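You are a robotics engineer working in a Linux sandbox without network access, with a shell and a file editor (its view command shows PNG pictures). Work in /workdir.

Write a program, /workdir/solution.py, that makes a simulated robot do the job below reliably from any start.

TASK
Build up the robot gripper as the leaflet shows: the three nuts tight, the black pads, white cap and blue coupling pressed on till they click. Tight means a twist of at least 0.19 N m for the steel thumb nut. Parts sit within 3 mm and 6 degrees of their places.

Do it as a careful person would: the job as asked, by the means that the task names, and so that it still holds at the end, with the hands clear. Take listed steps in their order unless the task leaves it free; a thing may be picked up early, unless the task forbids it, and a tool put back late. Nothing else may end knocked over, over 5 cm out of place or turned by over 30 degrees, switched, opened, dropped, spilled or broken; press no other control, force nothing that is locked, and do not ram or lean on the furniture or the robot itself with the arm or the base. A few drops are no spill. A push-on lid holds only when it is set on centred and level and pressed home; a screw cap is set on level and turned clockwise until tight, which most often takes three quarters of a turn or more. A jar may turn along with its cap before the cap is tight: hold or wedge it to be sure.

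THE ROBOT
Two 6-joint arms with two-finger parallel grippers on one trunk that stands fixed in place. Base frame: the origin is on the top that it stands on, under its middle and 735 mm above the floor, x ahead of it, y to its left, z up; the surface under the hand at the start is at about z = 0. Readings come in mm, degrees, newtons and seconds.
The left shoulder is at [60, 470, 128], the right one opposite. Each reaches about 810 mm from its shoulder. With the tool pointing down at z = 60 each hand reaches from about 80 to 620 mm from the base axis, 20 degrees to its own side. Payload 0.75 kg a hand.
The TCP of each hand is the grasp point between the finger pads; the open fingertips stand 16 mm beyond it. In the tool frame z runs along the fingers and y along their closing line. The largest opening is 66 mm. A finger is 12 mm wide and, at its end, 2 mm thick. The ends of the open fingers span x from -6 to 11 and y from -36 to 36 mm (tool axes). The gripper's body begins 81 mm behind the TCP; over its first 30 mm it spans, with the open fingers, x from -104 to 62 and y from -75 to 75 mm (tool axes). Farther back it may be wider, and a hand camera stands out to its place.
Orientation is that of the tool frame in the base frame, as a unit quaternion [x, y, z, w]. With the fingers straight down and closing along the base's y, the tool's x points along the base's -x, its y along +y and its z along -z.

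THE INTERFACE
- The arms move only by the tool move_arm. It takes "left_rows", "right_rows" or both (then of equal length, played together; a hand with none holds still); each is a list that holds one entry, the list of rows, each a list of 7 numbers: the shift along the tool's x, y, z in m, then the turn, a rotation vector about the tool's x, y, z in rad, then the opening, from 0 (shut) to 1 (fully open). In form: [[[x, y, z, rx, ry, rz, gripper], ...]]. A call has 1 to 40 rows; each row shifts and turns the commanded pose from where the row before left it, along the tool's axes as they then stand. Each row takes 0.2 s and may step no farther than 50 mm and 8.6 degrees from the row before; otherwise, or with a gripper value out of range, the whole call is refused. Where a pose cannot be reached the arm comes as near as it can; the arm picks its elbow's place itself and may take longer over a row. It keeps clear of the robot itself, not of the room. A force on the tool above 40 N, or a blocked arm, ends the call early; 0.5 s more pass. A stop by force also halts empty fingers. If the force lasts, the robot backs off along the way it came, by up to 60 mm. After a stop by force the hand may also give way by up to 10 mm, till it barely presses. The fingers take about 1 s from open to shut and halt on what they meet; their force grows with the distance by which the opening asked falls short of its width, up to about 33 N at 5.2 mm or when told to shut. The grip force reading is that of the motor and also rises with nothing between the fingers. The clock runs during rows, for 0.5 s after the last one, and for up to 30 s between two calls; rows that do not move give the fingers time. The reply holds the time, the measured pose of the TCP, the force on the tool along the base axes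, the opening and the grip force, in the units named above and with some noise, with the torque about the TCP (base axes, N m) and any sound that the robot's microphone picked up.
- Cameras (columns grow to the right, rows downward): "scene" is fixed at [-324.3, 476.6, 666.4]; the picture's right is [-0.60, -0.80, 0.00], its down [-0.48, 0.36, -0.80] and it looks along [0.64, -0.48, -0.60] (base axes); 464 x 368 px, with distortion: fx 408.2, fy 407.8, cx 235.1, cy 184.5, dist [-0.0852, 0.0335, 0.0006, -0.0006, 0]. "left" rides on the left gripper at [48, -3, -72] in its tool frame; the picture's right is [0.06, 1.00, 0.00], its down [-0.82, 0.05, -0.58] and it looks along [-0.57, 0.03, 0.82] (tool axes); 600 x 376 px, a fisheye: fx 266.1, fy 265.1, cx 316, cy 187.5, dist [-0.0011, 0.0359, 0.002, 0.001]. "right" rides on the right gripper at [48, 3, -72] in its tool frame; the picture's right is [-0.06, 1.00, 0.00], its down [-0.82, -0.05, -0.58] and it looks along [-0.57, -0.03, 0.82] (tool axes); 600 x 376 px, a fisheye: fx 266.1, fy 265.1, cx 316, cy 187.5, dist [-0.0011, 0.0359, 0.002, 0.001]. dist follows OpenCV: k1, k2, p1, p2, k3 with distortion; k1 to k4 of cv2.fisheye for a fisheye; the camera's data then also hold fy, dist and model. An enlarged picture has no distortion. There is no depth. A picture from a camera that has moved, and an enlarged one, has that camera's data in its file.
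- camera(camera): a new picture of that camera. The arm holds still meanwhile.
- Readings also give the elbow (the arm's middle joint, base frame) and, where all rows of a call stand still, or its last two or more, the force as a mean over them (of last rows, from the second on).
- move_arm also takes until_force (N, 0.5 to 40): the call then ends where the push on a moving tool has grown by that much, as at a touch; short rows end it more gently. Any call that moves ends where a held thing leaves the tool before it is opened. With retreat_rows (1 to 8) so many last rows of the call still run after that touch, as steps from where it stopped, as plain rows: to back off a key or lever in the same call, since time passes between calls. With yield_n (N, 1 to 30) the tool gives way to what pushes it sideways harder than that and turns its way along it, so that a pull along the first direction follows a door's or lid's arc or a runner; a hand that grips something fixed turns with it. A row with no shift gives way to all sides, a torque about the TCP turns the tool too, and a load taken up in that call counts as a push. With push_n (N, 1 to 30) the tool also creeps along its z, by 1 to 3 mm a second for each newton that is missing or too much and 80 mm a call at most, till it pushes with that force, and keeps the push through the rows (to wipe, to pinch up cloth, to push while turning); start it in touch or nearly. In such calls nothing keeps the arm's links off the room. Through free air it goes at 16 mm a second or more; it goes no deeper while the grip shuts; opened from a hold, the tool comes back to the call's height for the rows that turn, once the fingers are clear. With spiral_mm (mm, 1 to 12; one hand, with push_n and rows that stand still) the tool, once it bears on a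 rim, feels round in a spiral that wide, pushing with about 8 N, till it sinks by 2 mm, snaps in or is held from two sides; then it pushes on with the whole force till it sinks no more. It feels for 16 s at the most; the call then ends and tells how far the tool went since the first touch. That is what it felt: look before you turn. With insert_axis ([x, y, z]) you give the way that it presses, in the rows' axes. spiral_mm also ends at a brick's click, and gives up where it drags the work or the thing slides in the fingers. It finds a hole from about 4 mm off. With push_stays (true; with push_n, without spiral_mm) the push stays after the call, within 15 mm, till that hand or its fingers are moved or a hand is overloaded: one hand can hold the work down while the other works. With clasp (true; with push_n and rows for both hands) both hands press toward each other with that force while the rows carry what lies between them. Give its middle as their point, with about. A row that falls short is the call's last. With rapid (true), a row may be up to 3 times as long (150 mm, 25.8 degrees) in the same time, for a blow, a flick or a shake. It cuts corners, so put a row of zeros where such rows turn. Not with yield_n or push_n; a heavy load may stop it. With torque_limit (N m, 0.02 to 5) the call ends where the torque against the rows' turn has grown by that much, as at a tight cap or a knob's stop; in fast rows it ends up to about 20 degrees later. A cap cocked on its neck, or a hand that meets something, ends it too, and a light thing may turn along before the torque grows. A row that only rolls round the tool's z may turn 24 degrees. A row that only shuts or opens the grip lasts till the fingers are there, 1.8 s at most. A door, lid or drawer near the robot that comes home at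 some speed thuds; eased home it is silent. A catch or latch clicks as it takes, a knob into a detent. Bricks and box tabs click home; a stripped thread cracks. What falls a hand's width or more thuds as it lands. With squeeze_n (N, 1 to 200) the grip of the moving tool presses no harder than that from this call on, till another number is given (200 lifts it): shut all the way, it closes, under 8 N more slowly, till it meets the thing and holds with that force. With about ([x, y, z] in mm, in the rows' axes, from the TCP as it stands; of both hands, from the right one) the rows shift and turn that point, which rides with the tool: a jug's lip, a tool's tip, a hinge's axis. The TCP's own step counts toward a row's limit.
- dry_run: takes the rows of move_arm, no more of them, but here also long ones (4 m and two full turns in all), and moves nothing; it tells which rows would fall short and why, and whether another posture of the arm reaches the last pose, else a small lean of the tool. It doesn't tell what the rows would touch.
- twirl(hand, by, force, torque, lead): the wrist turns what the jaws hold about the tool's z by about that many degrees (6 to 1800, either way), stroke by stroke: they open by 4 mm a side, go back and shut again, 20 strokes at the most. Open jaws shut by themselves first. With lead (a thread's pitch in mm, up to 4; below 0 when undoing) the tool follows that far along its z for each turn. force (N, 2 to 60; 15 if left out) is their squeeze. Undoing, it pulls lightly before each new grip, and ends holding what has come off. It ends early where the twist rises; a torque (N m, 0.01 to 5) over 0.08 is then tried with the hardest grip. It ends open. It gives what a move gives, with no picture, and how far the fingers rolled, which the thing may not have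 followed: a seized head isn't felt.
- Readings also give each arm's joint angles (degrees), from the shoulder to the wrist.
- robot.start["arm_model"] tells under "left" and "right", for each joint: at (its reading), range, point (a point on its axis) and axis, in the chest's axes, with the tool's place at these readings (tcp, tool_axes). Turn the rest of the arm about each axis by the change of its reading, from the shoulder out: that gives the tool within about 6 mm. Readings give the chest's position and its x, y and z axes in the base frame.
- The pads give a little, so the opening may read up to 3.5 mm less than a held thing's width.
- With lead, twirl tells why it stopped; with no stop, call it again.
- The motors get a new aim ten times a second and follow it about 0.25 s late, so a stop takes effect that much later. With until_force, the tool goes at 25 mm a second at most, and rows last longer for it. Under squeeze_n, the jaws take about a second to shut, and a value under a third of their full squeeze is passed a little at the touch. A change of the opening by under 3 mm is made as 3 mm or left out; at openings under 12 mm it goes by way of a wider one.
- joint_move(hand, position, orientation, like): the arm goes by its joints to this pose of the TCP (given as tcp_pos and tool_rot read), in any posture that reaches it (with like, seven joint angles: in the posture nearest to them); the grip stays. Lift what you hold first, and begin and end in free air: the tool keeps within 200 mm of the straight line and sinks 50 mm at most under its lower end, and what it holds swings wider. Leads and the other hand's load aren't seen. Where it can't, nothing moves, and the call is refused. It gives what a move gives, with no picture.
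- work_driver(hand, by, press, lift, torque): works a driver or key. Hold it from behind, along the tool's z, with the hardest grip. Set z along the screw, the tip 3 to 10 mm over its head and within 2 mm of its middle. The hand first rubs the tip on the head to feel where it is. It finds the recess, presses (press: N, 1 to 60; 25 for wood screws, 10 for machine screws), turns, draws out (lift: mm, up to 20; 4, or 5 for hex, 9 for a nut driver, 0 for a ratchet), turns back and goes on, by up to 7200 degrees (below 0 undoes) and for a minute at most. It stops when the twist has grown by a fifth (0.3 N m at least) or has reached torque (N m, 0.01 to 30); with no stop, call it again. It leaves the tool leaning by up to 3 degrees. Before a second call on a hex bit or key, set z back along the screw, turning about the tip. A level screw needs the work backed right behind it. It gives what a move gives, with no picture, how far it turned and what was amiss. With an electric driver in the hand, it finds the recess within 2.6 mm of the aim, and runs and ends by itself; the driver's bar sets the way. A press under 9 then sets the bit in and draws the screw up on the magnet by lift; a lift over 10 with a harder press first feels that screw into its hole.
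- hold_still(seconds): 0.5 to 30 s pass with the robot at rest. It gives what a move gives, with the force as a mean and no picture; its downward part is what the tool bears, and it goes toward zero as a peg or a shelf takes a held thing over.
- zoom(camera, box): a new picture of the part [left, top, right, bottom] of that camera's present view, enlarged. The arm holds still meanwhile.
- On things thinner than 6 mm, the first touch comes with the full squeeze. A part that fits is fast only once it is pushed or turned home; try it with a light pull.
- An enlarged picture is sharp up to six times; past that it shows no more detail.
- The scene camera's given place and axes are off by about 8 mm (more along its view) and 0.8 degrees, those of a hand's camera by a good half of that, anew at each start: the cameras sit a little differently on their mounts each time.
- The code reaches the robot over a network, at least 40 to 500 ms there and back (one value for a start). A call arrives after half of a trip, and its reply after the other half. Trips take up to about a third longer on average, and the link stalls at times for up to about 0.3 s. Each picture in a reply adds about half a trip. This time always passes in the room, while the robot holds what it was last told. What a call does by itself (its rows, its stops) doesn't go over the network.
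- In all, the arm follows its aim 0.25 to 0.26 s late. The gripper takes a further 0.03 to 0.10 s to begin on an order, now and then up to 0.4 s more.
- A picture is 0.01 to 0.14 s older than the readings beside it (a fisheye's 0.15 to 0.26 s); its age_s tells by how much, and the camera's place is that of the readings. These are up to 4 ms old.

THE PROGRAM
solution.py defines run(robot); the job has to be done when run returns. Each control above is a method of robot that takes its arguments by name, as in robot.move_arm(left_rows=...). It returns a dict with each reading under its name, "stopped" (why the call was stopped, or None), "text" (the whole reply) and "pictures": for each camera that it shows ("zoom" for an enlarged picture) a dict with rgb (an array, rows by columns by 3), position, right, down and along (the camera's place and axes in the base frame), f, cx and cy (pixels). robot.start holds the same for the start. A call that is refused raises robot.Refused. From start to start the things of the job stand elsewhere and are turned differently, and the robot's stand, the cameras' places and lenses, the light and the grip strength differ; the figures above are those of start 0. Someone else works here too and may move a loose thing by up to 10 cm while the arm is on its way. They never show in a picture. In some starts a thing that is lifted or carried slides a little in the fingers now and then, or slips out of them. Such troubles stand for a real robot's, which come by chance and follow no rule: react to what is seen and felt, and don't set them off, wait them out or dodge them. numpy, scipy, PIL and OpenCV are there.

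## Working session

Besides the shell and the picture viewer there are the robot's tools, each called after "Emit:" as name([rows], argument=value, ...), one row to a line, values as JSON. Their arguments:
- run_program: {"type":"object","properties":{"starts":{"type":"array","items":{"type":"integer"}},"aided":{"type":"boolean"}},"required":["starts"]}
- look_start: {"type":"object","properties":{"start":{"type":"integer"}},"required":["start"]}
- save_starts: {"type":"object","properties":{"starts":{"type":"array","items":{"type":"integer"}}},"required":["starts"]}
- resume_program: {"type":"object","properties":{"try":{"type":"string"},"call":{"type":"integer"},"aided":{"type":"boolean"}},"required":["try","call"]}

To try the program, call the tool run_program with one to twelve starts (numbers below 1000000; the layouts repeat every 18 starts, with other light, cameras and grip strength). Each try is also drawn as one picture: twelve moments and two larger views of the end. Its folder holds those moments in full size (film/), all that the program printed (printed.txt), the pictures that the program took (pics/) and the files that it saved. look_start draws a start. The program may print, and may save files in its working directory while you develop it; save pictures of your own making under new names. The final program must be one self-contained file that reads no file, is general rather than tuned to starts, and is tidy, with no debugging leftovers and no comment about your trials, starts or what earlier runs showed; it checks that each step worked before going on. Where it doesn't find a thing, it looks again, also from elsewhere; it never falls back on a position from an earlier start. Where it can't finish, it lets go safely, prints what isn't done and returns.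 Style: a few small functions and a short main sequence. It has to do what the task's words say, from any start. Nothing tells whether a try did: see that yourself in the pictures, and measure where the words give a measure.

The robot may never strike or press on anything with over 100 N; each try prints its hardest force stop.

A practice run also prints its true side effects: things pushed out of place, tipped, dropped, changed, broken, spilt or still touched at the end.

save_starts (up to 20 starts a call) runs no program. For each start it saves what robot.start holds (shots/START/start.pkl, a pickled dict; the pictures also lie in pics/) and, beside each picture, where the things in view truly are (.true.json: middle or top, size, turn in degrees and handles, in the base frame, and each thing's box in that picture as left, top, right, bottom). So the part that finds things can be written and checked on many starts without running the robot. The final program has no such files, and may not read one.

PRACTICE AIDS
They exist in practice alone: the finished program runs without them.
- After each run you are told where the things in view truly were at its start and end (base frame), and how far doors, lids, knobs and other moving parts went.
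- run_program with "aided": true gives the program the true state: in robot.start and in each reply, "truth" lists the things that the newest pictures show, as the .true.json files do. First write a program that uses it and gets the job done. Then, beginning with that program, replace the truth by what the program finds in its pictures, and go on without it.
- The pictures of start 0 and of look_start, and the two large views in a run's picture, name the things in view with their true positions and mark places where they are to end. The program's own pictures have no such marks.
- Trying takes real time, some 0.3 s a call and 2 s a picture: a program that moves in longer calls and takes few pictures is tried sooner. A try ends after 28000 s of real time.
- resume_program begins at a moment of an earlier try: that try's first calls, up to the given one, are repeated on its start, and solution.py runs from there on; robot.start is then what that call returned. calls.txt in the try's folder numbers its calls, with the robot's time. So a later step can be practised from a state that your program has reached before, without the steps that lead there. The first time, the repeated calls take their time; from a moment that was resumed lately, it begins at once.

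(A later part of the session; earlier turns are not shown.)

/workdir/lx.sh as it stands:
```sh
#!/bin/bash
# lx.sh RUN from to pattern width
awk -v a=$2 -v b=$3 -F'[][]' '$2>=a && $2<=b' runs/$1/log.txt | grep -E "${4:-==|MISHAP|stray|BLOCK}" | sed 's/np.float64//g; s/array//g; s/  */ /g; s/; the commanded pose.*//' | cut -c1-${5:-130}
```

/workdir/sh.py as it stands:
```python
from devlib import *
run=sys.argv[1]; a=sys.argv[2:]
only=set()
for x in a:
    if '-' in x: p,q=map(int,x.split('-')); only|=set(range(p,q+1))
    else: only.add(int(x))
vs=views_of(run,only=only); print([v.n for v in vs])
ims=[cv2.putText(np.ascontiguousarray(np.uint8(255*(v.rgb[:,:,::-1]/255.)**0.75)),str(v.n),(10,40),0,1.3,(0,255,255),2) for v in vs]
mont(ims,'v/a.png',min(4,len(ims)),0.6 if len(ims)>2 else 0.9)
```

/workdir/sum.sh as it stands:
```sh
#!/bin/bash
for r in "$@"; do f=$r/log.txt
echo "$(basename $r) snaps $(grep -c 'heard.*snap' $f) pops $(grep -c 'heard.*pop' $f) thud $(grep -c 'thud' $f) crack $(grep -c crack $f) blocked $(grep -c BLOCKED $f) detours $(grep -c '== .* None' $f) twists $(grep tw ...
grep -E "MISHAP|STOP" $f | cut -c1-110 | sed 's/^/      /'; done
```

Emit:
run_program(starts=[81,85,87,90,91,92,93,94,95,96,97,98])

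```text
start 81: the program ran to its end; ended at 1798 s after 922 calls; force stops 0; side effects: none; picture: runs/042_start81/film.png
truly, at the start (base frame, mm): base jaw middle [423.0, 244.0, 24.0], turned 108.0 degrees; brass dowel middle [397.0, -14.0, 11.0], turned -92.0 degrees; gripper finger middle [145.0, -53.0, 8.0], turned 85.0 degrees; base jaw middle [368.0, 144.0, 24.0], turned 127.0 degrees; brass dowel middle [284.0, -422.0, 11.0], turned -172.0 degrees; gripper finger middle [201.0, -120.0, 8.0], turned 172.0 degrees; base jaw middle [316.0, 291.0, 24.0], turned -89.0 degrees; brass dowel middle [382.0, -296.0, 11.0], turned -128.0 degrees; gripper finger middle [428.0, 88.0, 8.0], turned 84.0 degrees; ejector spring middle [342.0, -278.0, 13.0], turned 128.0 degrees; ejector star middle [249.0, 130.0, 4.0], turned 95.0 degrees; steel thumb nut middle [158.0, -263.0, 8.0], turned 4.0 degrees; grip pad middle [331.0, -393.0, 8.0], turned 61.0 degrees; steel thumb nut middle [171.0, -411.0, 8.0], turned -80.0 degrees; grip pad middle [347.0, 75.0, 8.0], turned -11.0 degrees; steel thumb nut middle [446.0, -290.0, 8.0], turned -161.0 degrees
truly, at the end (base frame, mm): base jaw middle [339.0, -20.0, 70.0], turned -1.0 degrees; brass dowel middle [328.0, -20.0, 66.0], turned 98.0 degrees; gripper finger middle [261.0, -61.0, 73.0], turned -121.0 degrees; base jaw middle [258.0, 27.0, 70.0], turned 120.0 degrees; brass dowel middle [263.0, 17.0, 66.0], turned -83.0 degrees; gripper finger middle [332.0, -20.0, 73.0], turned 0.0 degrees; base jaw middle [258.0, -67.0, 70.0], turned -121.0 degrees; brass dowel middle [263.0, -57.0, 66.0], turned -98.0 degrees; gripper finger middle [261.0, 21.0, 74.0], turned 118.0 degrees; ejector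 spring middle [342.0, -278.0, 13.0], turned 128.0 degrees; ejector star middle [249.0, 130.0, 4.0], turned 95.0 degrees; steel thumb nut middle [252.0, -77.0, 85.0], turned -11.0 degrees; grip pad middle [331.0, -393.0, 8.0], turned 61.0 degrees; steel thumb nut middle [171.0, -411.0, 8.0], turned -80.0 degrees; grip pad middle [347.0, 75.0, 8.0], turned -11.0 degrees; steel thumb nut middle [351.0, -20.0, 85.0], turned -149.0 degrees
Setback with a thumb nut: something holds the hand back
Setback with a thumb nut: something holds the hand back
Setback with a thumb nut: something holds the hand back
Setback with a thumb nut: something holds the hand back
Setback with a thumb nut: something holds the hand back
Setback with a thumb nut: something holds the hand back
Setback with a thumb nut: something holds the hand back
Setback with a thumb nut: something holds the hand back
Setback with a thumb nut: something holds the hand back
Setback with a thumb nut: something holds the hand back
Setback with a thumb nut: something holds the hand back
Setback with a thumb nut: something holds the hand back
Setback with a thumb nut: something holds the hand back
Setback with a thumb nut: something holds the hand back
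Setback with a thumb nut: something holds the hand back
Setback with a thumb nut: something holds the hand back
Setback with a thumb nut: something holds the hand back
Setback with a thumb nut: something holds the hand back
Setback with a thumb nut: something holds the hand back
Setback with a thumb nut: something holds the hand back
Setback with a thumb nut: something holds the hand back
Setback with a thumb nut: something holds the hand back
Setback with a thumb nut: stopped in row 6 (right hand): the arm was blocked (upper arm on something outside); the commanded pose is now the measured one
Setback with a thumb nut: something holds the hand back
Not done: thumb nut 2, spring, yellow star, blue coupling, white cap, black pad 1, black pad 2, black pad 3

start 85: the program ran to its end; ended at 2332 s after 1130 calls; force stops 0; side effects: none; picture: runs/042_start85/film.png
truly, at the start (base frame, mm): base jaw middle [56.0, 77.0, 24.0], turned 175.0 degrees; brass dowel middle [425.0, -283.0, 11.0], turned 95.0 degrees; gripper finger middle [188.0, 312.0, 8.0], turned -166.0 degrees; base jaw middle [313.0, 141.0, 24.0], turned 158.0 degrees; brass dowel middle [178.0, 64.0, 11.0], turned -31.0 degrees; gripper finger middle [297.0, 73.0, 8.0], turned 19.0 degrees; base jaw middle [438.0, 128.0, 24.0], turned -94.0 degrees; brass dowel middle [149.0, -279.0, 11.0], turned 10.0 degrees; gripper finger middle [407.0, 19.0, 8.0], turned -160.0 degrees; ejector spring middle [325.0, -423.0, 13.0], turned -91.0 degrees; ejector star middle [458.0, 268.0, 4.0], turned 50.0 degrees; steel thumb nut middle [547.0, -309.0, 8.0], turned 80.0 degrees; grip pad middle [445.0, -214.0, 8.0], turned -31.0 degrees; steel thumb nut middle [311.0, -127.0,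 8.0], turned -111.0 degrees; grip pad middle [376.0, -400.0, 8.0], turned -106.0 degrees; steel thumb nut middle [406.0, -47.0, 8.0], turned -106.0 degrees
truly, at the end (base frame, mm): base jaw middle [258.0, -67.0, 70.0], turned -121.0 degrees; brass dowel middle [264.0, -57.0, 66.0], turned 113.0 degrees; gripper finger middle [262.0, 21.0, 73.0], turned 119.0 degrees; base jaw middle [258.0, 27.0, 70.0], turned 120.0 degrees; brass dowel middle [264.0, 17.0, 66.0], turned -15.0 degrees; gripper finger middle [262.0, -61.0, 73.0], turned -121.0 degrees; base jaw middle [339.0, -20.0, 70.0], turned -1.0 degrees; brass dowel middle [328.0, -20.0, 66.0], turned -36.0 degrees; gripper finger middle [332.0, -20.0, 73.0], turned 0.0 degrees; ejector spring middle [286.0, -21.0, 71.0], turned -54.0 degrees; ejector star middle [277.0, -20.0, 88.0], turned -90.0 degrees; steel thumb nut middle [252.0, 37.0, 85.0], turned 77.0 degrees; grip pad middle [311.0, -20.0, 91.0], turned -29.0 degrees; steel thumb nut middle [252.0, -77.0, 85.0], turned 20.0 degrees; grip pad middle [272.0, 3.0, 91.0], turned -66.0 degrees; steel thumb nut middle [351.0, -20.0, 85.0], turned -76.0 degrees
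The gripper is built up.

start 87: the program ran to its end; ended at 2167 s after 1056 calls; force stops 0; side effects: none; picture: runs/042_start87/film.png
truly, at the start (base frame, mm): base jaw middle [147.0, -77.0, 24.0], turned -86.0 degrees; brass dowel middle [227.0, 196.0, 11.0], turned 20.0 degrees; gripper finger middle [138.0, 356.0, 8.0], turned 163.0 degrees; base jaw middle [85.0, 281.0, 24.0], turned -124.0 degrees; brass dowel middle [236.0, -342.0, 11.0], turned -164.0 degrees; gripper finger middle [263.0, 219.0, 8.0], turned 90.0 degrees; base jaw middle [116.0, 48.0, 24.0], turned 7.0 degrees; brass dowel middle [266.0, -87.0, 11.0], turned -42.0 degrees; gripper finger middle [61.0, 110.0, 8.0], turned 30.0 degrees; ejector spring middle [383.0, -100.0, 13.0], turned 149.0 degrees; ejector star middle [346.0, 240.0, 4.0], turned 131.0 degrees; steel thumb nut middle [416.0, -215.0, 8.0], turned 118.0 degrees; grip pad middle [442.0, 162.0, 8.0], turned -88.0 degrees; steel thumb nut middle [395.0, 112.0, 8.0], turned 74.0 degrees; grip pad middle [414.0, -154.0, 8.0], turned 166.0 degrees; steel thumb nut middle [355.0, -40.0, 8.0], turned 71.0 degrees
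truly, at the end (base frame, mm): base jaw middle [258.0, -17.0, 70.0], turned -120.0 degrees; brass dowel middle [264.0, 67.0, 66.0], turned 21.0 degrees; gripper finger middle [261.0, -10.0, 73.0], turned -120.0 degrees; base jaw middle [339.0, 30.0, 70.0], turned 0.0 degrees; brass dowel middle [328.0, 30.0, 66.0], turned 18.0 degrees; gripper finger middle [262.0, 70.0, 73.0], turned 119.0 degrees; base jaw middle [258.0, 76.0, 70.0], turned 120.0 degrees; brass dowel middle [263.0, -7.0, 66.0], turned -43.0 degrees; gripper finger middle [332.0, 30.0, 73.0], turned 0.0 degrees; ejector spring middle [285.0, 29.0, 71.0], turned -159.0 degrees; ejector star middle [289.0, 37.0, 88.0], turned 150.0 degrees; steel thumb nut middle [252.0, -27.0, 85.0], turned 148.0 degrees; grip pad middle [272.0, 8.0, 91.0], turned -156.0 degrees; steel thumb nut middle [351.0, 30.0, 85.0], turned 43.0 degrees; grip pad middle [272.0, 52.0, 91.0], turned 117.0 degrees; steel thumb nut middle [252.0, 87.0, 85.0], turned 25.0 degrees
The gripper is built up.

start 90: the program ran to its end; ended at 2302 s after 1063 calls; force stops 0; side effects: none; picture: runs/042_start90/film.png
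truly, at the start (base frame, mm): base jaw middle [220.0, 97.0, 24.0], turned 54.0 degrees; brass dowel middle [421.0, 1.0, 11.0], turned -7.0 degrees; gripper finger middle [337.0, 81.0, 8.0], turned 155.0 degrees; base jaw middle [118.0, 67.0, 24.0], turned 112.0 degrees; brass dowel middle [414.0, -269.0, 11.0], turned 69.0 degrees; gripper finger middle [134.0, 195.0, 8.0], turned 8.0 degrees; base jaw middle [123.0, 291.0, 24.0], turned 121.0 degrees; brass dowel middle [401.0, -82.0, 11.0], turned -19.0 degrees; gripper finger middle [289.0, 229.0, 8.0], turned -119.0 degrees; ejector spring middle [406.0, 133.0, 13.0], turned 19.0 degrees; ejector star middle [482.0, 225.0, 4.0], turned 20.0 degrees; steel thumb nut middle [342.0, -416.0, 8.0], turned 156.0 degrees; grip pad middle [433.0, -189.0, 8.0], turned 59.0 degrees; steel thumb nut middle [448.0, -361.0, 8.0], turned 74.0 degrees; grip pad middle [352.0, -350.0, 8.0], turned -129.0 degrees; steel thumb nut middle [343.0, -165.0, 8.0], turned 56.0 degrees
truly, at the end (base frame, mm): base jaw middle [339.0, -20.0, 70.0], turned -1.0 degrees; brass dowel middle [328.0, -20.0, 66.0], turned 67.0 degrees; gripper finger middle [261.0, -61.0, 73.0], turned -122.0 degrees; base jaw middle [258.0, 26.0, 70.0], turned 119.0 degrees; brass dowel middle [264.0, -57.0, 66.0], turned 99.0 degrees; gripper finger middle [332.0, -20.0, 73.0], turned 0.0 degrees; base jaw middle [258.0, -67.0, 70.0], turned -121.0 degrees; brass dowel middle [263.0, 17.0, 66.0], turned 40.0 degrees; gripper finger middle [261.0, 20.0, 73.0], turned 118.0 degrees; ejector spring middle [285.0, -21.0, 71.0], turned 160.0 degrees; ejector star middle [277.0, -20.0, 88.0], turned -90.0 degrees; steel thumb nut middle [252.0, 37.0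, 85.0], turned -164.0 degrees; grip pad middle [271.0, 2.0, 91.0], turned 147.0 degrees; steel thumb nut middle [252.0, -77.0, 85.0], turned 114.0 degrees; grip pad middle [311.0, -20.0, 91.0], turned -179.0 degrees; steel thumb nut middle [351.0, -20.0, 85.0], turned 55.0 degrees
Setback with a red finger: the fingers have not got round the part
The gripper is built up.

start 91: the program ran to its end; ended at 2428 s after 1181 calls; force stops 0; side effects: none; picture: runs/042_start91/film.png
truly, at the start (base frame, mm): base jaw middle [374.0, 138.0, 24.0], turned 76.0 degrees; brass dowel middle [416.0, -14.0, 11.0], turned 96.0 degrees; gripper finger middle [328.0, 225.0, 8.0], turned 81.0 degrees; base jaw middle [195.0, 94.0, 24.0], turned -116.0 degrees; brass dowel middle [290.0, 85.0, 11.0], turned -114.0 degrees; gripper finger middle [221.0, 199.0, 8.0], turned 132.0 degrees; base jaw middle [79.0, 256.0, 24.0], turned 28.0 degrees; brass dowel middle [260.0, -126.0, 11.0], turned 5.0 degrees; gripper finger middle [168.0, 299.0, 8.0], turned 1.0 degrees; ejector spring middle [354.0, 46.0, 13.0], turned -131.0 degrees; ejector star middle [429.0, 311.0, 4.0], turned -175.0 degrees; steel thumb nut middle [475.0, -195.0, 8.0], turned 110.0 degrees; grip pad middle [358.0, -191.0, 8.0], turned 89.0 degrees; steel thumb nut middle [449.0, -309.0, 8.0], turned -88.0 degrees; grip pad middle [199.0, -336.0, 8.0], turned 120.0 degrees; steel thumb nut middle [183.0, -70.0, 8.0], turned 154.0 degrees
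truly, at the end (base frame, mm): base jaw middle [258.0, 26.0, 70.0], turned 120.0 degrees; brass dowel middle [328.0, -20.0, 66.0], turned 83.0 degrees; gripper finger middle [332.0, -20.0, 73.0], turned 0.0 degrees; base jaw middle [339.0, -20.0, 70.0], turned -1.0 degrees; brass dowel middle [264.0, 17.0, 66.0], turned 110.0 degrees; gripper finger middle [262.0, 20.0, 73.0], turned 120.0 degrees; base jaw middle [258.0, -67.0, 70.0], turned -121.0 degrees; brass dowel middle [264.0, -57.0, 66.0], turned -15.0 degrees; gripper finger middle [261.0, -61.0, 73.0], turned -121.0 degrees; ejector spring middle [286.0, -19.0, 71.0], turned -65.0 degrees; ejector star middle [288.0, -28.0, 88.0], turned 18.0 degrees; steel thumb nut middle [351.0, -20.0, 85.0], turned 95.0 degrees; grip pad middle [311.0, -20.0, 91.0], turned -24.0 degrees; steel thumb nut middle [252.0, 37.0, 85.0], turned -43.0 degrees; grip pad middle [272.0, -43.0, 91.0], turned -135.0 degrees; steel thumb nut middle [252.0, -77.0, 85.0], turned -11.0 degrees
Setback with a black pad: the part does not show in its seat
The gripper is built up.

start 92: the program ran to its end; ended at 2618 s after 1068 calls; force stops 0; side effects: none; picture: runs/042_start92/film.png
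truly, at the start (base frame, mm): base jaw middle [117.0, -180.0, 24.0], turned 150.0 degrees; brass dowel middle [175.0, -256.0, 11.0], turned 19.0 degrees; gripper finger middle [399.0, 49.0, 8.0], turned -106.0 degrees; base jaw middle [155.0, -19.0, 24.0], turned -124.0 degrees; brass dowel middle [323.0, -151.0, 11.0], turned 109.0 degrees; gripper finger middle [171.0, -109.0, 8.0], turned 179.0 degrees; base jaw middle [165.0, 225.0, 24.0], turned 161.0 degrees; brass dowel middle [404.0, -359.0, 11.0], turned 76.0 degrees; gripper finger middle [480.0, 293.0, 8.0], turned -109.0 degrees; ejector spring middle [373.0, -25.0, 13.0], turned -98.0 degrees; ejector star middle [364.0, 242.0, 4.0], turned 131.0 degrees; steel thumb nut middle [369.0, -303.0, 8.0], turned -85.0 degrees; grip pad middle [324.0, 99.0, 8.0], turned -146.0 degrees; steel thumb nut middle [438.0, -268.0, 8.0], turned 176.0 degrees; grip pad middle [381.0, -238.0, 8.0], turned 89.0 degrees; steel thumb nut middle [328.0, -384.0, 8.0], turned 148.0 degrees
truly, at the end (base frame, mm): base jaw middle [339.0, -20.0, 70.0], turned 0.0 degrees; brass dowel middle [263.0, 17.0, 66.0], turned 66.0 degrees; gripper finger middle [261.0, 21.0, 73.0], turned 119.0 degrees; base jaw middle [258.0, -67.0, 70.0], turned -121.0 degrees; brass dowel middle [328.0, -20.0, 66.0], turned 75.0 degrees; gripper finger middle [332.0, -20.0, 73.0], turned -1.0 degrees; base jaw middle [258.0, 27.0, 70.0], turned 120.0 degrees; brass dowel middle [264.0, -58.0, 66.0], turned 120.0 degrees; gripper finger middle [261.0, -61.0, 73.0], turned -121.0 degrees; ejector spring middle [285.0, -22.0, 71.0], turned 161.0 degrees; ejector star middle [289.0, -27.0, 88.0], turned 29.0 degrees; steel thumb nut middle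 [351.0, -20.0, 85.0], turned -69.0 degrees; grip pad middle [272.0, 2.0, 91.0], turned 133.0 degrees; steel thumb nut middle [252.0, 37.0, 85.0], turned -64.0 degrees; grip pad middle [311.0, -19.0, 91.0], turned -31.0 degrees; steel thumb nut middle [252.0, -77.0, 85.0], turned 179.0 degrees
Setback with a thumb nut: stopped in row 7 (right hand): the held thing left the tool; the commanded pose is now the measured one
Setback with a thumb nut: the part lies the other way round
Setback with a spring: the part does not show under the fingers
The gripper is built up.

start 93: the program ran to its end; ended at 2556 s after 1110 calls; force stops 0; side effects: none; picture: runs/042_start93/film.png
truly, at the start (base frame, mm): base jaw middle [441.0, 113.0, 24.0], turned -62.0 degrees; brass dowel middle [455.0, -151.0, 11.0], turned -41.0 degrees; gripper finger middle [88.0, -123.0, 8.0], turned 17.0 degrees; base jaw middle [87.0, 160.0, 24.0], turned -94.0 degrees; brass dowel middle [341.0, -342.0, 11.0], turned 128.0 degrees; gripper finger middle [200.0, 139.0, 8.0], turned 70.0 degrees; base jaw middle [317.0, 247.0, 24.0], turned -124.0 degrees; brass dowel middle [240.0, -130.0, 11.0], turned 117.0 degrees; gripper finger middle [352.0, 173.0, 8.0], turned -86.0 degrees; ejector spring middle [289.0, -361.0, 13.0], turned 48.0 degrees; ejector star middle [392.0, -104.0, 4.0], turned -105.0 degrees; steel thumb nut middle [167.0, 22.0, 8.0], turned -153.0 degrees; grip pad middle [444.0, -363.0, 8.0], turned 129.0 degrees; steel thumb nut middle [333.0, -225.0, 8.0], turned -179.0 degrees; grip pad middle [474.0, -310.0, 8.0], turned -112.0 degrees; steel thumb nut middle [443.0, -210.0, 8.0], turned 44.0 degrees
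truly, at the end (base frame, mm): base jaw middle [258.0, -67.0, 70.0], turned -120.0 degrees; brass dowel middle [328.0, -20.0, 66.0], turned -69.0 degrees; gripper finger middle [333.0, -20.0, 73.0], turned 0.0 degrees; base jaw middle [339.0, -20.0, 70.0], turned -1.0 degrees; brass dowel middle [263.0, 17.0, 66.0], turned -157.0 degrees; gripper finger middle [261.0, 21.0, 73.0], turned 118.0 degrees; base jaw middle [258.0, 26.0, 70.0], turned 119.0 degrees; brass dowel middle [263.0, -57.0, 66.0], turned 117.0 degrees; gripper finger middle [261.0, -61.0, 73.0], turned -121.0 degrees; ejector spring middle [285.0, -22.0, 71.0], turned 79.0 degrees; ejector star middle [277.0, -20.0, 88.0], turned -89.0 degrees; steel thumb nut middle [351.0, -20.0, 85.0], turned 172.0 degrees; grip pad middle [312.0, -20.0, 91.0], turned 177.0 degrees; steel thumb nut middle [252.0, -78.0, 85.0], turned 180.0 degrees; grip pad middle [272.0, -43.0, 91.0], turned -62.0 degrees; steel thumb nut middle [252.0, 37.0, 85.0], turned 72.0 degrees
The gripper is built up.

start 94: the program ran to its end; ended at 2946 s after 1608 calls; force stops 0; side effects: none; picture: runs/042_start94/film.png
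truly, at the start (base frame, mm): base jaw middle [382.0, -40.0, 24.0], turned 63.0 degrees; brass dowel middle [399.0, -261.0, 11.0], turned -153.0 degrees; gripper finger middle [380.0, -132.0, 8.0], turned 21.0 degrees; base jaw middle [159.0, 98.0, 24.0], turned -41.0 degrees; brass dowel middle [284.0, -359.0, 11.0], turned 117.0 degrees; gripper finger middle [273.0, 240.0, 8.0], turned -91.0 degrees; base jaw middle [339.0, 229.0, 24.0], turned -23.0 degrees; brass dowel middle [189.0, -324.0, 11.0], turned 39.0 degrees; gripper finger middle [427.0, 147.0, 8.0], turned 100.0 degrees; ejector spring middle [348.0, -197.0, 13.0], turned 88.0 degrees; ejector star middle [317.0, 138.0, 4.0], turned -12.0 degrees; steel thumb nut middle [446.0, -151.0, 8.0], turned 96.0 degrees; grip pad middle [443.0, -63.0, 8.0], turned -27.0 degrees; steel thumb nut middle [259.0, -115.0, 8.0], turned -28.0 degrees; grip pad middle [439.0, 9.0, 8.0], turned 155.0 degrees; steel thumb nut middle [154.0, -253.0, 8.0], turned 0.0 degrees
truly, at the end (base frame, mm): base jaw middle [258.0, -67.0, 70.0], turned -121.0 degrees; brass dowel middle [263.0, 17.0, 66.0], turned -84.0 degrees; gripper finger middle [333.0, -19.0, 73.0], turned 0.0 degrees; base jaw middle [339.0, -20.0, 70.0], turned 0.0 degrees; brass dowel middle [263.0, -57.0, 66.0], turned 143.0 degrees; gripper finger middle [261.0, -61.0, 73.0], turned -121.0 degrees; base jaw middle [258.0, 27.0, 70.0], turned 119.0 degrees; brass dowel middle [328.0, -20.0, 66.0], turned 8.0 degrees; gripper finger middle [261.0, 21.0, 73.0], turned 119.0 degrees; ejector spring middle [284.0, -20.0, 71.0], turned 102.0 degrees; ejector star middle [277.0, -20.0, 88.0], turned -91.0 degrees; steel thumb nut middle [252.0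, -77.0, 85.0], turned 96.0 degrees; grip pad middle [443.0, -63.0, 8.0], turned -27.0 degrees; steel thumb nut middle [252.0, 38.0, 85.0], turned -2.0 degrees; grip pad middle [439.0, 9.0, 8.0], turned 155.0 degrees; steel thumb nut middle [351.0, -20.0, 85.0], turned -33.0 degrees
Setback with a base jaw: stopped in row 5 (left hand): the held thing left the tool; the commanded pose is now the measured one
Setback with a blue coupling: the part does not show in its seat
Setback with a blue coupling: the part does not show in its seat
Setback with a blue coupling: the part does not show in its seat
Setback with a blue coupling: the part does not show in its seat
Setback with a blue coupling: the part does not show in its seat
Not done: blue coupling, white cap, black pad 1, black pad 2, black pad 3

start 95: the program ran to its end; ended at 2246 s after 1122 calls; force stops 0; side effects: none; picture: runs/042_start95/film.png
truly, at the start (base frame, mm): base jaw middle [142.0, 28.0, 24.0], turned 176.0 degrees; brass dowel middle [384.0, -291.0, 11.0], turned 96.0 degrees; gripper finger middle [92.0, 180.0, 8.0], turned -68.0 degrees; base jaw middle [369.0, 75.0, 24.0], turned 7.0 degrees; brass dowel middle [428.0, -84.0, 11.0], turned 178.0 degrees; gripper finger middle [305.0, 195.0, 8.0], turned -176.0 degrees; base jaw middle [361.0, 254.0, 24.0], turned -34.0 degrees; brass dowel middle [184.0, -128.0, 11.0], turned -149.0 degrees; gripper finger middle [263.0, 271.0, 8.0], turned 163.0 degrees; ejector spring middle [224.0, 139.0, 13.0], turned 137.0 degrees; ejector star middle [397.0, 153.0, 4.0], turned 3.0 degrees; steel thumb nut middle [110.0, -331.0, 8.0], turned -62.0 degrees; grip pad middle [190.0, -227.0, 8.0], turned -150.0 degrees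; steel thumb nut middle [419.0, -37.0, 8.0], turned -50.0 degrees; grip pad middle [367.0, -190.0, 8.0], turned -18.0 degrees; steel thumb nut middle [333.0, -345.0, 8.0], turned 157.0 degrees
truly, at the end (base frame, mm): base jaw middle [258.0, 26.0, 70.0], turned 120.0 degrees; brass dowel middle [263.0, 17.0, 66.0], turned 170.0 degrees; gripper finger middle [262.0, -61.0, 73.0], turned -119.0 degrees; base jaw middle [258.0, -67.0, 70.0], turned -121.0 degrees; brass dowel middle [264.0, -57.0, 66.0], turned -165.0 degrees; gripper finger middle [261.0, 21.0, 73.0], turned 121.0 degrees; base jaw middle [339.0, -20.0, 70.0], turned -1.0 degrees; brass dowel middle [328.0, -20.0, 66.0], turned 151.0 degrees; gripper finger middle [332.0, -20.0, 73.0], turned -1.0 degrees; ejector spring middle [286.0, -20.0, 71.0], turned -6.0 degrees; ejector star middle [277.0, -20.0, 88.0], turned -90.0 degrees; steel thumb nut middle [252.0, -77.0, 85.0], turned -92.0 degrees; grip pad middle [272.0, -42.0, 91.0], turned -180.0 degrees; steel thumb nut middle [252.0, 37.0, 85.0], turned -23.0 degrees; grip pad middle [311.0, -19.0, 91.0], turned -31.0 degrees; steel thumb nut middle [351.0, -20.0, 85.0], turned 166.0 degrees
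The gripper is built up.

start 96: the program ran to its end; ended at 2516 s after 1169 calls; force stops 0; side effects: none; picture: runs/042_start96/film.png
truly, at the start (base frame, mm): base jaw middle [200.0, 237.0, 24.0], turned 10.0 degrees; gripper finger middle [375.0, 58.0, 8.0], turned 42.0 degrees; base jaw middle [431.0, 141.0, 24.0], turned 122.0 degrees; brass dowel middle [109.0, -257.0, 11.0], turned -109.0 degrees; gripper finger middle [135.0, 121.0, 8.0], turned 6.0 degrees; base jaw middle [309.0, 171.0, 24.0], turned -132.0 degrees; brass dowel middle [373.0, -226.0, 11.0], turned -117.0 degrees; gripper finger middle [363.0, 314.0, 8.0], turned -122.0 degrees; ejector spring middle [331.0, -368.0, 13.0], turned -176.0 degrees; ejector star middle [476.0, 286.0, 4.0], turned -70.0 degrees; steel thumb nut middle [150.0, -64.0, 8.0], turned 160.0 degrees; grip pad middle [250.0, -129.0, 8.0], turned 97.0 degrees; steel thumb nut middle [378.0, -88.0, 8.0], turned 121.0 degrees; grip pad middle [159.0, 54.0, 8.0], turned -174.0 degrees; steel thumb nut middle [223.0, 72.0, 8.0], turned -38.0 degrees; grip pad middle [380.0, -270.0, 8.0], turned 92.0 degrees
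truly, at the end (base frame, mm): base jaw middle [258.0, -67.0, 70.0], turned -120.0 degrees; brass dowel middle [328.0, -20.0, 66.0], turned 168.0 degrees; gripper finger middle [332.0, -21.0, 73.0], turned 0.0 degrees; base jaw middle [258.0, 26.0, 70.0], turned 119.0 degrees; brass dowel middle [263.0, 17.0, 66.0], turned -81.0 degrees; gripper finger middle [262.0, 20.0, 73.0], turned 119.0 degrees; base jaw middle [339.0, -20.0, 70.0], turned 0.0 degrees; brass dowel middle [264.0, -57.0, 66.0], turned -104.0 degrees; gripper finger middle [262.0, -61.0, 73.0], turned -120.0 degrees; ejector spring middle [285.0, -20.0, 71.0], turned -143.0 degrees; ejector star middle [277.0, -20.0, 88.0], turned -90.0 degrees; steel thumb nut middle [351.0, -20.0, 85.0], turned 132.0 degrees; grip pad middle [272.0, -43.0, 91.0], turned -150.0 degrees; steel thumb nut middle [252.0, -77.0, 85.0], turned -179.0 degrees; grip pad middle [272.0, 2.0, 91.0], turned 101.0 degrees; steel thumb nut middle [252.0, 37.0, 85.0], turned 103.0 degrees
The gripper is built up.

start 97: the program ran to its end; ended at 2428 s after 1073 calls; force stops 0; side effects: none; picture: runs/042_start97/film.png
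truly, at the start (base frame, mm): base jaw middle [220.0, 282.0, 24.0], turned -111.0 degrees; brass dowel middle [470.0, -246.0, 11.0], turned -72.0 degrees; gripper finger middle [410.0, 84.0, 8.0], turned 16.0 degrees; base jaw middle [434.0, -30.0, 24.0], turned -9.0 degrees; brass dowel middle [372.0, 36.0, 11.0], turned -176.0 degrees; gripper finger middle [116.0, 85.0, 8.0], turned 170.0 degrees; base jaw middle [147.0, -13.0, 24.0], turned 114.0 degrees; brass dowel middle [508.0, -277.0, 11.0], turned 112.0 degrees; gripper finger middle [69.0, 165.0, 8.0], turned -178.0 degrees; ejector spring middle [385.0, -174.0, 13.0], turned 60.0 degrees; ejector star middle [243.0, 180.0, 4.0], turned 159.0 degrees; steel thumb nut middle [395.0, -299.0, 8.0], turned 106.0 degrees; grip pad middle [453.0, -291.0, 8.0], turned 135.0 degrees; steel thumb nut middle [233.0, -379.0, 8.0], turned -65.0 degrees; grip pad middle [449.0, -134.0, 8.0], turned 91.0 degrees; steel thumb nut middle [140.0, -86.0, 8.0], turned -43.0 degrees
truly, at the end (base frame, mm): base jaw middle [339.0, -20.0, 70.0], turned 0.0 degrees; brass dowel middle [263.0, 17.0, 66.0], turned 29.0 degrees; gripper finger middle [332.0, -20.0, 73.0], turned 0.0 degrees; base jaw middle [258.0, -67.0, 70.0], turned -121.0 degrees; brass dowel middle [328.0, -20.0, 66.0], turned -70.0 degrees; gripper finger middle [261.0, 20.0, 73.0], turned 120.0 degrees; base jaw middle [258.0, 27.0, 70.0], turned 120.0 degrees; brass dowel middle [264.0, -57.0, 66.0], turned 155.0 degrees; gripper finger middle [261.0, -61.0, 73.0], turned -121.0 degrees; ejector spring middle [285.0, -21.0, 71.0], turned 80.0 degrees; ejector star middle [289.0, -14.0, 88.0], turned 149.0 degrees; steel thumb nut middle [252.0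, -77.0, 85.0], turned 116.0 degrees; grip pad middle [271.0, 2.0, 91.0], turned 152.0 degrees; steel thumb nut middle [252.0, 37.0, 85.0], turned -37.0 degrees; grip pad middle [272.0, -43.0, 91.0], turned -133.0 degrees; steel thumb nut middle [351.0, -20.0, 85.0], turned -75.0 degrees
The gripper is built up.

start 98: the program ran to its end; ended at 2450 s after 1149 calls; force stops 0; side effects: none; picture: runs/042_start98/film.png
truly, at the start (base frame, mm): base jaw middle [347.0, -129.0, 24.0], turned -129.0 degrees; brass dowel middle [184.0, -21.0, 11.0], turned 36.0 degrees; gripper finger middle [307.0, 315.0, 8.0], turned -138.0 degrees; base jaw middle [125.0, -1.0, 24.0], turned -144.0 degrees; brass dowel middle [142.0, -314.0, 11.0], turned -178.0 degrees; gripper finger middle [417.0, 295.0, 8.0], turned 46.0 degrees; base jaw middle [337.0, 105.0, 24.0], turned -69.0 degrees; brass dowel middle [347.0, -182.0, 11.0], turned -29.0 degrees; gripper finger middle [188.0, 180.0, 8.0], turned 64.0 degrees; ejector spring middle [126.0, -109.0, 13.0], turned -45.0 degrees; ejector star middle [424.0, 192.0, 4.0], turned -57.0 degrees; steel thumb nut middle [412.0, -225.0, 8.0], turned -42.0 degrees; grip pad middle [277.0, 77.0, 8.0], turned 34.0 degrees; steel thumb nut middle [307.0, -440.0, 8.0], turned 71.0 degrees; grip pad middle [344.0, -301.0, 8.0], turned -171.0 degrees; steel thumb nut middle [417.0, -22.0, 8.0], turned -156.0 degrees
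truly, at the end (base frame, mm): base jaw middle [258.0, -67.0, 70.0], turned -121.0 degrees; brass dowel middle [263.0, 17.0, 66.0], turned 156.0 degrees; gripper finger middle [261.0, 21.0, 73.0], turned 118.0 degrees; base jaw middle [258.0, 27.0, 70.0], turned 119.0 degrees; brass dowel middle [328.0, -20.0, 66.0], turned 136.0 degrees; gripper finger middle [261.0, -61.0, 73.0], turned -121.0 degrees; base jaw middle [339.0, -20.0, 70.0], turned -1.0 degrees; brass dowel middle [264.0, -57.0, 66.0], turned -12.0 degrees; gripper finger middle [332.0, -20.0, 73.0], turned -1.0 degrees; ejector spring middle [284.0, -21.0, 71.0], turned -54.0 degrees; ejector star middle [277.0, -20.0, 88.0], turned -90.0 degrees; steel thumb nut middle [351.0, -20.0, 85.0], turned -32.0 degrees; grip pad middle [271.0, 2.0, 91.0], turned 72.0 degrees; steel thumb nut middle [252.0, 37.0, 85.0], turned 130.0 degrees; grip pad middle [311.0, -19.0, 91.0], turned 179.0 degrees; steel thumb nut middle [252.0, -77.0, 85.0], turned -23.0 degrees
Setback with a red finger: the fingers have not closed on the part
The gripper is built up.
```

```bash
cd /workdir; ./sum.sh runs/042_start{85,87,90,91,92,93,94,95,96,97,98} | cut -c1-170; ./lx.sh 042_start81 540 720 "==|MISHAP|seen|TEXT|reach" 230 | head -44
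```

```text
042_start85 snaps 5 pops 0 thud 0 crack 0 blocked 0 detours 3 twists 0.3 0.29 0.16 0.25 0.33 
042_start87 snaps 5 pops 0 thud 0 crack 0 blocked 2 detours 2 twists 0.31 0.29 0.3 
042_start90 snaps 5 pops 0 thud 0 crack 0 blocked 0 detours 0 twists 0.3 0.21 0.39 0.29 
      [316] MISHAP the fingers have not got round the part
042_start91 snaps 5 pops 0 thud 0 crack 0 blocked 5 detours 1 twists 0.21 0.3 0.29 0.29 
      [1058] MISHAP the part does not show in its seat
042_start92 snaps 5 pops 0 thud 0 crack 0 blocked 1 detours 3 twists 0.32 0.3 0.3 
      [348] STOP move_arm stopped in row 7 (right hand): the held thing left the tool; the commanded pose is now the
      [348] MISHAP stopped in row 7 (right hand): the held thing left the tool; the commanded pose is now the measur
      [358] MISHAP the part lies the other way round
      [800] MISHAP the part does not show under the fingers
042_start93 snaps 5 pops 0 thud 0 crack 0 blocked 1 detours 1 twists 0.31 0.3 0.31 
042_start94 snaps 0 pops 0 thud 0 crack 0 blocked 0 detours 3 twists 0.3 0.3 0.29 
      [81] STOP move_arm stopped in row 5 (left hand): the held thing left the tool; the commanded pose is now the m
      [81] MISHAP stopped in row 5 (left hand): the held thing left the tool; the commanded pose is now the measured
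      [1018] MISHAP the part does not show in its seat
      [1118] MISHAP the part does not show in its seat
      [1239] MISHAP the part does not show in its seat
      [1367] MISHAP the part does not show in its seat
      [1514] MISHAP the part does not show in its seat
042_start95 snaps 5 pops 0 thud 0 crack 0 blocked 1 detours 4 twists 0.28 0.39 0.28 0.26 0.29 
042_start96 snaps 5 pops 0 thud 0 crack 0 blocked 0 detours 1 twists 0.29 0.3 0.23 0.42 
042_start97 snaps 5 pops 0 thud 0 crack 0 blocked 0 detours 1 twists 0.33 0.19 0.31 0.3 
042_start98 snaps 5 pops 0 thud 0 crack 0 blocked 1 detours 2 twists 0.3 0.32 0.29 
      [332] MISHAP the fingers have not closed on the part
[545] reach [0.32 1.83 1.03] 0.45
[546] reach [-0.37 0.32 0.33] 0.23
[555] reach [-0.74 -1.21 -0.3 ] 0.35
[556] reach [-0.04 0.29 -0.31] 0.29
[565] reach [-0.37 0.01 0.21] 0.4
[574] reach [-0.65 0.23 -0.41] 0.31
[583] reach [-0.85 0.8 -0.42] 0.28
[584] reach [-0.26 -0.4 0.49] 0.16
[593] reach [-0.44 -0.04 0.84] 0.12
[602] reach [-0.06 -0.07 0.25] 0.16
[631] == thumb nut None right 180 [ 172.5 -411.99 8.02]
[633] seen 0.85 [ 173.06 -412.84 7.82] right cost 109 g0 w26 take 84 tilt 31 open 12 put 25 tilt 31 open 12
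[634] TEXT right hand out of reach, approached as far as the arm can: row 8 (row 8: the arm would meet the robot's body; short by 5.0 mm and 6.0 degrees)
[636] TEXT right hand out of reach, approached as far as the arm can: row 3 (row 3: the arm would meet the robot's body; short by 8.0 mm and 1.0 degrees)
[636] reach [ 3.9 -1.6 23.58] 1.16
[637] TEXT right hand out of reach, approached as far as the arm can: row 1 (row 1: the arm would meet the robot's body; short by 5.0 mm and 1.0 degrees)
[637] reach [ 3.7 -1.59 23.38] 1.17
[638] MISHAP something holds the hand back
[643] == thumb nut None right 193 [ 173.06 -412.84 7.82]
[645] seen 0.9 [ 172.97 -412.74 7.9 ] right cost 122 g0 w26 take 98 tilt 31 open 12 put 25 tilt 31 open 12
[646] TEXT right hand out of reach, approached as far as the arm can: row 7 (row 7: the arm would meet the robot's body; short by 3.0 mm and 5.0 degrees)
[648] TEXT right hand out of reach, approached as far as the arm can: row 1 (row 1: the arm would meet the robot's body; short by 3.0 mm and 5.0 degrees)
[648] reach [ 5.09 0.97 27.75] 10.29
[649] TEXT right hand out of reach, approached as far as the arm can: row 1 (row 1: the arm would meet the robot's body; short by 6.0 mm and 2.0 degrees)
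[649] reach [ 4.99 0.97 27.75] 10.28
[650] MISHAP something holds the hand back
[655] == thumb nut None right 208 [ 172.97 -412.74 7.9 ]
[657] seen 0.9 [ 172.86 -412.43 7.63] right cost 135 g0 w26 take 110 tilt 31 open 8 put 25 tilt 31 open 12
[658] TEXT right hand out of reach, approached as far as the arm can: row 6 (row 6: the arm would meet the robot's body; short by 4.0 mm and 6.0 degrees)
[660] TEXT right hand out of reach, approached as far as the arm can: row 1 (row 1: the arm would meet the robot's body; short by 2.0 mm and 4.0 degrees)
[660] reach [ 5.69 1.91 30.15] 20.41
[661] TEXT right hand out of reach, approached as far as the arm can: row 1 (row 1: the arm would meet the robot's body; short by 7.0 mm and 3.0 degrees)
[661] reach [ 5.48 1.7 30.17] 20.38
[662] MISHAP something holds the hand back
[667] == thumb nut None right 219 [ 172.86 -412.43 7.63]
[669] seen 0.92 [ 173.07 -412.42 7.55] right cost 147 g0 w26 take 123 tilt 31 open 12 put 25 tilt 31 open 12
[671] reach [ 0.66 -0.02 0.18] 0.2
[673] TEXT right hand out of reach, approached as far as the arm can: row 2 (row 2: the arm would meet the robot's body; short by 4.0 mm and 0.0 degrees)
[673] reach [-1.56 -1.05 20.34] 1.68
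[674] reach [ 2.87 0.85 18.21] 1.91
[675] MISHAP something holds the hand back
[680] == thumb nut None right 225 [ 173.07 -412.42 7.55]
[682] seen 0.91 [ 172.89 -412.72 7.69] right cost 161 g0 w26 take 140 tilt 31 open 8 put 20 tilt 31 open 12
[683] TEXT right hand out of reach, approached as far as the arm can: row 27 (row 27: the arm would meet the robot's body; short by 18.0 mm and 0.0 degrees)
```

```bash
cd /workdir && grep -n "CHECKPOINT 14 " runs/042_start94/log.txt | cut -c1-60; n=$(grep "CHECKPOINT 14 " runs/042_start94/log.txt | sed 's/^\[\([0-9]*\)\].*/\1/'); ./lx.sh 042_start94 $n $((n+110)) "==|MISHAP|seen|TEXT|lower|push|inspect|BLOCK|held|off" 170 | head -70
```

```text
722:[905] CHECKPOINT 14 t 1834.4 1790.4 cpu 262 mem 219 09:0
[905] inspect [ 0.08 -0.17 0.38 0.15 0.17 -0.38] 0.85 0.92 33
[905] == blue coupling None right 155 [ 72.4 -55.75 7.35]
[908] seen 0.75 [ 71.26 -55.77 8.1 ] right cost 5 g0 w16 take 2 tilt 0 open 12 put 3 tilt 0 open 12
[918] shut 14.8 of 16 32.1 off [ 0.36 -0.09 0.57]
[920] held [(([-0.34, -0.02, -0.26, 0. , -0.05, 0.14]), 0.84), (([-0.33, -0.02, -0.27, 0. , -0.05, 0.15]), 0.84)]
[923] held [(([ 0.01, -0. , 0.02, 0. , 0.05, 0. ]), 0.83), (([ 0.01, -0. , 0.02, 0. , 0.05, 0. ]), 0.83)]
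[927] == blue coupling blue coupling left 77 [ 90. -200. 8.]
[930] seen 0.81 [ 92.38 -199.48 7.63] left cost 77 g0 w16 take 27 tilt 38 open 12 put 51 tilt 52 open 12
[939] shut 14.8 of 16 31.5 off [ 1.08 -1.84 -0.13]
[941] held [(([-1.35, 0.12, -0.77, -0.08, 0.39, -0.09]), 0.89), (([-1.36, 0.12, -0.77, -0.09, 0.39, -0.1 ]), 0.89)]
[944] held [(([ 0.14, 0.01, -0.27, 0. , 0.07, 0. ]), 0.89), (([ 0.17, 0.01, -0.32, 0. , 0.08, -0. ]), 0.89)]
[945] off [-3.1 -0.28 10.02 -0.29 0.28 -0.23]
[949] held [(([ 0.01, -0. , -0.02, 0.01, 0.02, 0.01]), 0.9), (([ 0.01, -0. , -0.02, 0.01, 0.02, 0.01]), 0.9)]
[950] off [-0.23 -0.43 5.42 0.1 -0.39 0.11]
[951] lower 8.5 [ 0.27 -0.32 7.65 0.52 0.06] [1.6, -0.5, 2.5] False
[952] lower 2.5 [ 0.25 -0.38 1.96 0.52 0.14] [-1.0, 2.3, 4.6] False
[953] push [-0.33 -0.46 3.49] 80.0 [0.8, 0.2, 6.2] False
[954] push [-0.3 -0.56 6.41] 79.9 [0.8, 2.0, 9.2] False
[955] push [ 0.01 -1.06 9.33] 79.8 [-0.8, 3.3, 11.3] False
[956] push [ 0.16 -1.17 12.26] 79.7 [-0.2, 3.6, 14.4] False
[957] push [ 0.27 -1.37 15.17] 79.6 [-1.9, 6.4, 17.4] False
[958] push [ 0.41 -1.57 18.1 ] 79.6 [-1.6, 6.2, 20.7] False
[959] push [ 0.42 -1.87 21.01] 79.5 [-3.5, 8.3, 22.0] False
[960] push [ 0.54 -2.07 23.92] 79.4 [-5.5, 10.3, 25.0] False
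[961] push [ 0.96 -2.48 26.83] 79.3 [-2.9, 8.5, 26.6] False
[962] push [ 1.29 -2.98 29.76] 79.2 [-1.1, 8.8, 28.8] False
[966] inspect [-0.48 -0.05 1.01 -0.11 0.01 -0. ] 0.88 0.51 16
[971] push [-0.23 -0.31 1.32] 112.9 [0.5, -0.2, 3.5] False
[972] push [-0.31 -0.53 1.32] 109.9 [0.3, -0.8, 2.1] False
[973] push [-0.39 -0.55 1.92] 107.5 [0.5, -0.6, 2.5] False
[974] push [-0.07 0.03 1.31] 103.9 [0.1, -0.8, 2.8] False
[975] push [-0.14 -0.59 1.02] 100.6 [0.9, -1.3, 2.6] False
[976] push [-0.04 -0.69 4.01] 100.6 [1.8, -1.8, 13.1] False
[977] push [-0.03 -0.67 6.98] 100.6 [0.6, -0.6, 13.6] False
[978] push [ 0.07 -0.87 9.97] 100.5 [0.4, -0.2, 16.5] False
[979] push [ 0.38 -0.97 12.85] 100.4 [-1.1, 2.0, 18.4] False
[980] push [ 0.6 -1.36 15.92] 100.5 [-0.8, 2.4, 19.7] False
[981] push [ 0.62 -1.86 18.9 ] 100.5 [-1.9, 2.6, 23.1] False
[982] push [ 0.83 -2.35 21.99] 100.6 [-1.7, 4.0, 25.9] False
[983] push [ 1.55 -3.14 24.86] 100.4 [-0.8, 3.0, 29.5] False
[984] push [ 1.66 -3.33 27.84] 100.4 [-2.1, 4.9, 32.3] False
[988] inspect [ 0.46 1.36 2.36 -0.49 0.89 0. ] 0.86 0.59 18
[995] push [ 0.05 -0.55 -0.28] 110.0 [0.9, -1.3, 2.0] False
[996] push [-0.13 -0.47 -0.08] 107.2 [-0.3, -1.1, 2.5] False
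[997] push [-0.31 -0.19 -0.68] 103.6 [0.5, -0.4, 3.6] False
[998] push [ 0.01 -0.01 -0.19] 101.1 [-0.1, -0.5, 2.3] False
[999] push [0.12 0.08 2.11] 100.4 [0.4, -1.0, 9.3] False
[1000] push [ 0.23 -0.11 5.09] 100.4 [0.6, -2.2, 13.8] False
[1001] push [ 0.34 -0.5 8.26] 100.5 [-0.7, 0.9, 15.6] False
[1002] push [ 0.36 -0.49 11.21] 100.5 [-1.1, -0.3, 17.3] False
[1003] push [ 0.36 -0.49 14.19] 100.5 [-2.0, 2.1, 20.0] False
[1004] push [ 0.48 -0.79 17.28] 100.6 [-1.8, 2.8, 22.3] False
[1005] push [ 0.61 -2.47 19.95] 100.2 [-0.6, 1.2, 24.3] False
[1006] push [ 0.61 -2.47 22.94] 100.2 [-1.7, 2.4, 27.1] False
[1007] push [ 1.16 -4.55 26.19] 100.5 [-1.6, 1.1, 29.0] False
[1008] push [ 1.17 -4.55 29.17] 100.5 [-2.4, 1.9, 33.4] False
[1012] inspect [ 0.16 0.9 12.32 -0.26 0.91 0. ] 0.57 0.5 19
[1014] inspect [ 0.36 3.97 11.04 -4. 0.24 0.01] 0.54 0.47 17
```

```bash
cd /workdir && python3 sh.py 042_start94 907 908 920 930 941 950 966 988 1012 1014 1016 1018; ./lx.sh 042_start94 905 1130 "==|MISHAP|seen|TEXT|closer|patch.*coupling|stray" 170 | head -40
```

```text
[908, 920, 930, 941, 950, 966, 988, 1012, 1014, 1016, 1018]
[905] == blue coupling None right 155 [ 72.4 -55.75 7.35]
[908] patch 908 [ 72. -56.] 548 blue coupling 0.63 1.0 ((0.84), 0.93, 1.0)
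[908] seen 0.75 [ 71.26 -55.77 8.1 ] right cost 5 g0 w16 take 2 tilt 0 open 12 put 3 tilt 0 open 12
[911] closer 0.79 [-0.44 -0.1 0.73 0. -0.06 0.02] z -0.6 up [-0. -0. 1.]
[927] == blue coupling blue coupling left 77 [ 90. -200. 8.]
[930] patch 930 [ 92. -201.] 556 blue coupling 0.69 1.0 ((0.8), 0.91, 1.0)
[930] seen 0.81 [ 92.38 -199.48 7.63] left cost 77 g0 w16 take 27 tilt 38 open 12 put 51 tilt 52 open 12
[933] closer 0.89 [-0.72 0.93 1.12 -0.26 0.02 -0.33] z -0.8 up [ 0. -0. 1.]
[1018] MISHAP the part does not show in its seat
[1026] stray blue coupling [((0.79), ([315., 26., 71.]), ([0.01, 0.01, 1. ])), ((0.78), ([315., 26., 71.]), ([0.01, 0.02, 1. ])), ((0.78), ([315., 26., 71.]), ([0.01, 0.0
[1026] == blue coupling blue coupling left 4 [315.36 26.18 70.97]
[1028] seen 0.0 [315.36 26.18 70.97] left cost 4 g0 w16 take 2 tilt 1 open 12 put 2 tilt 0 open 12
[1031] closer 0.89 [ 0.12 -0.68 0.08 0.36 -1.06 -0. ] z 58.3 up [-0. 0. 1.]
[1118] MISHAP the part does not show in its seat
[1126] stray blue coupling [((0.86), ([318., 26., 71.]), ([-0. , 0.01, 1. ])), ((0.86), ([318., 26., 71.]), ([-0. , 0.01, 1. ])), ((0.86), ([318., 26., 71.]), ([-0. , 0.0
[1126] == blue coupling blue coupling left 20 [317.75 25.64 70.65]
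[1128] seen 0.0 [317.75 25.64 70.65] left cost 20 g0 w16 take 19 tilt 1 open 12 put 1 tilt 0 open 12
```

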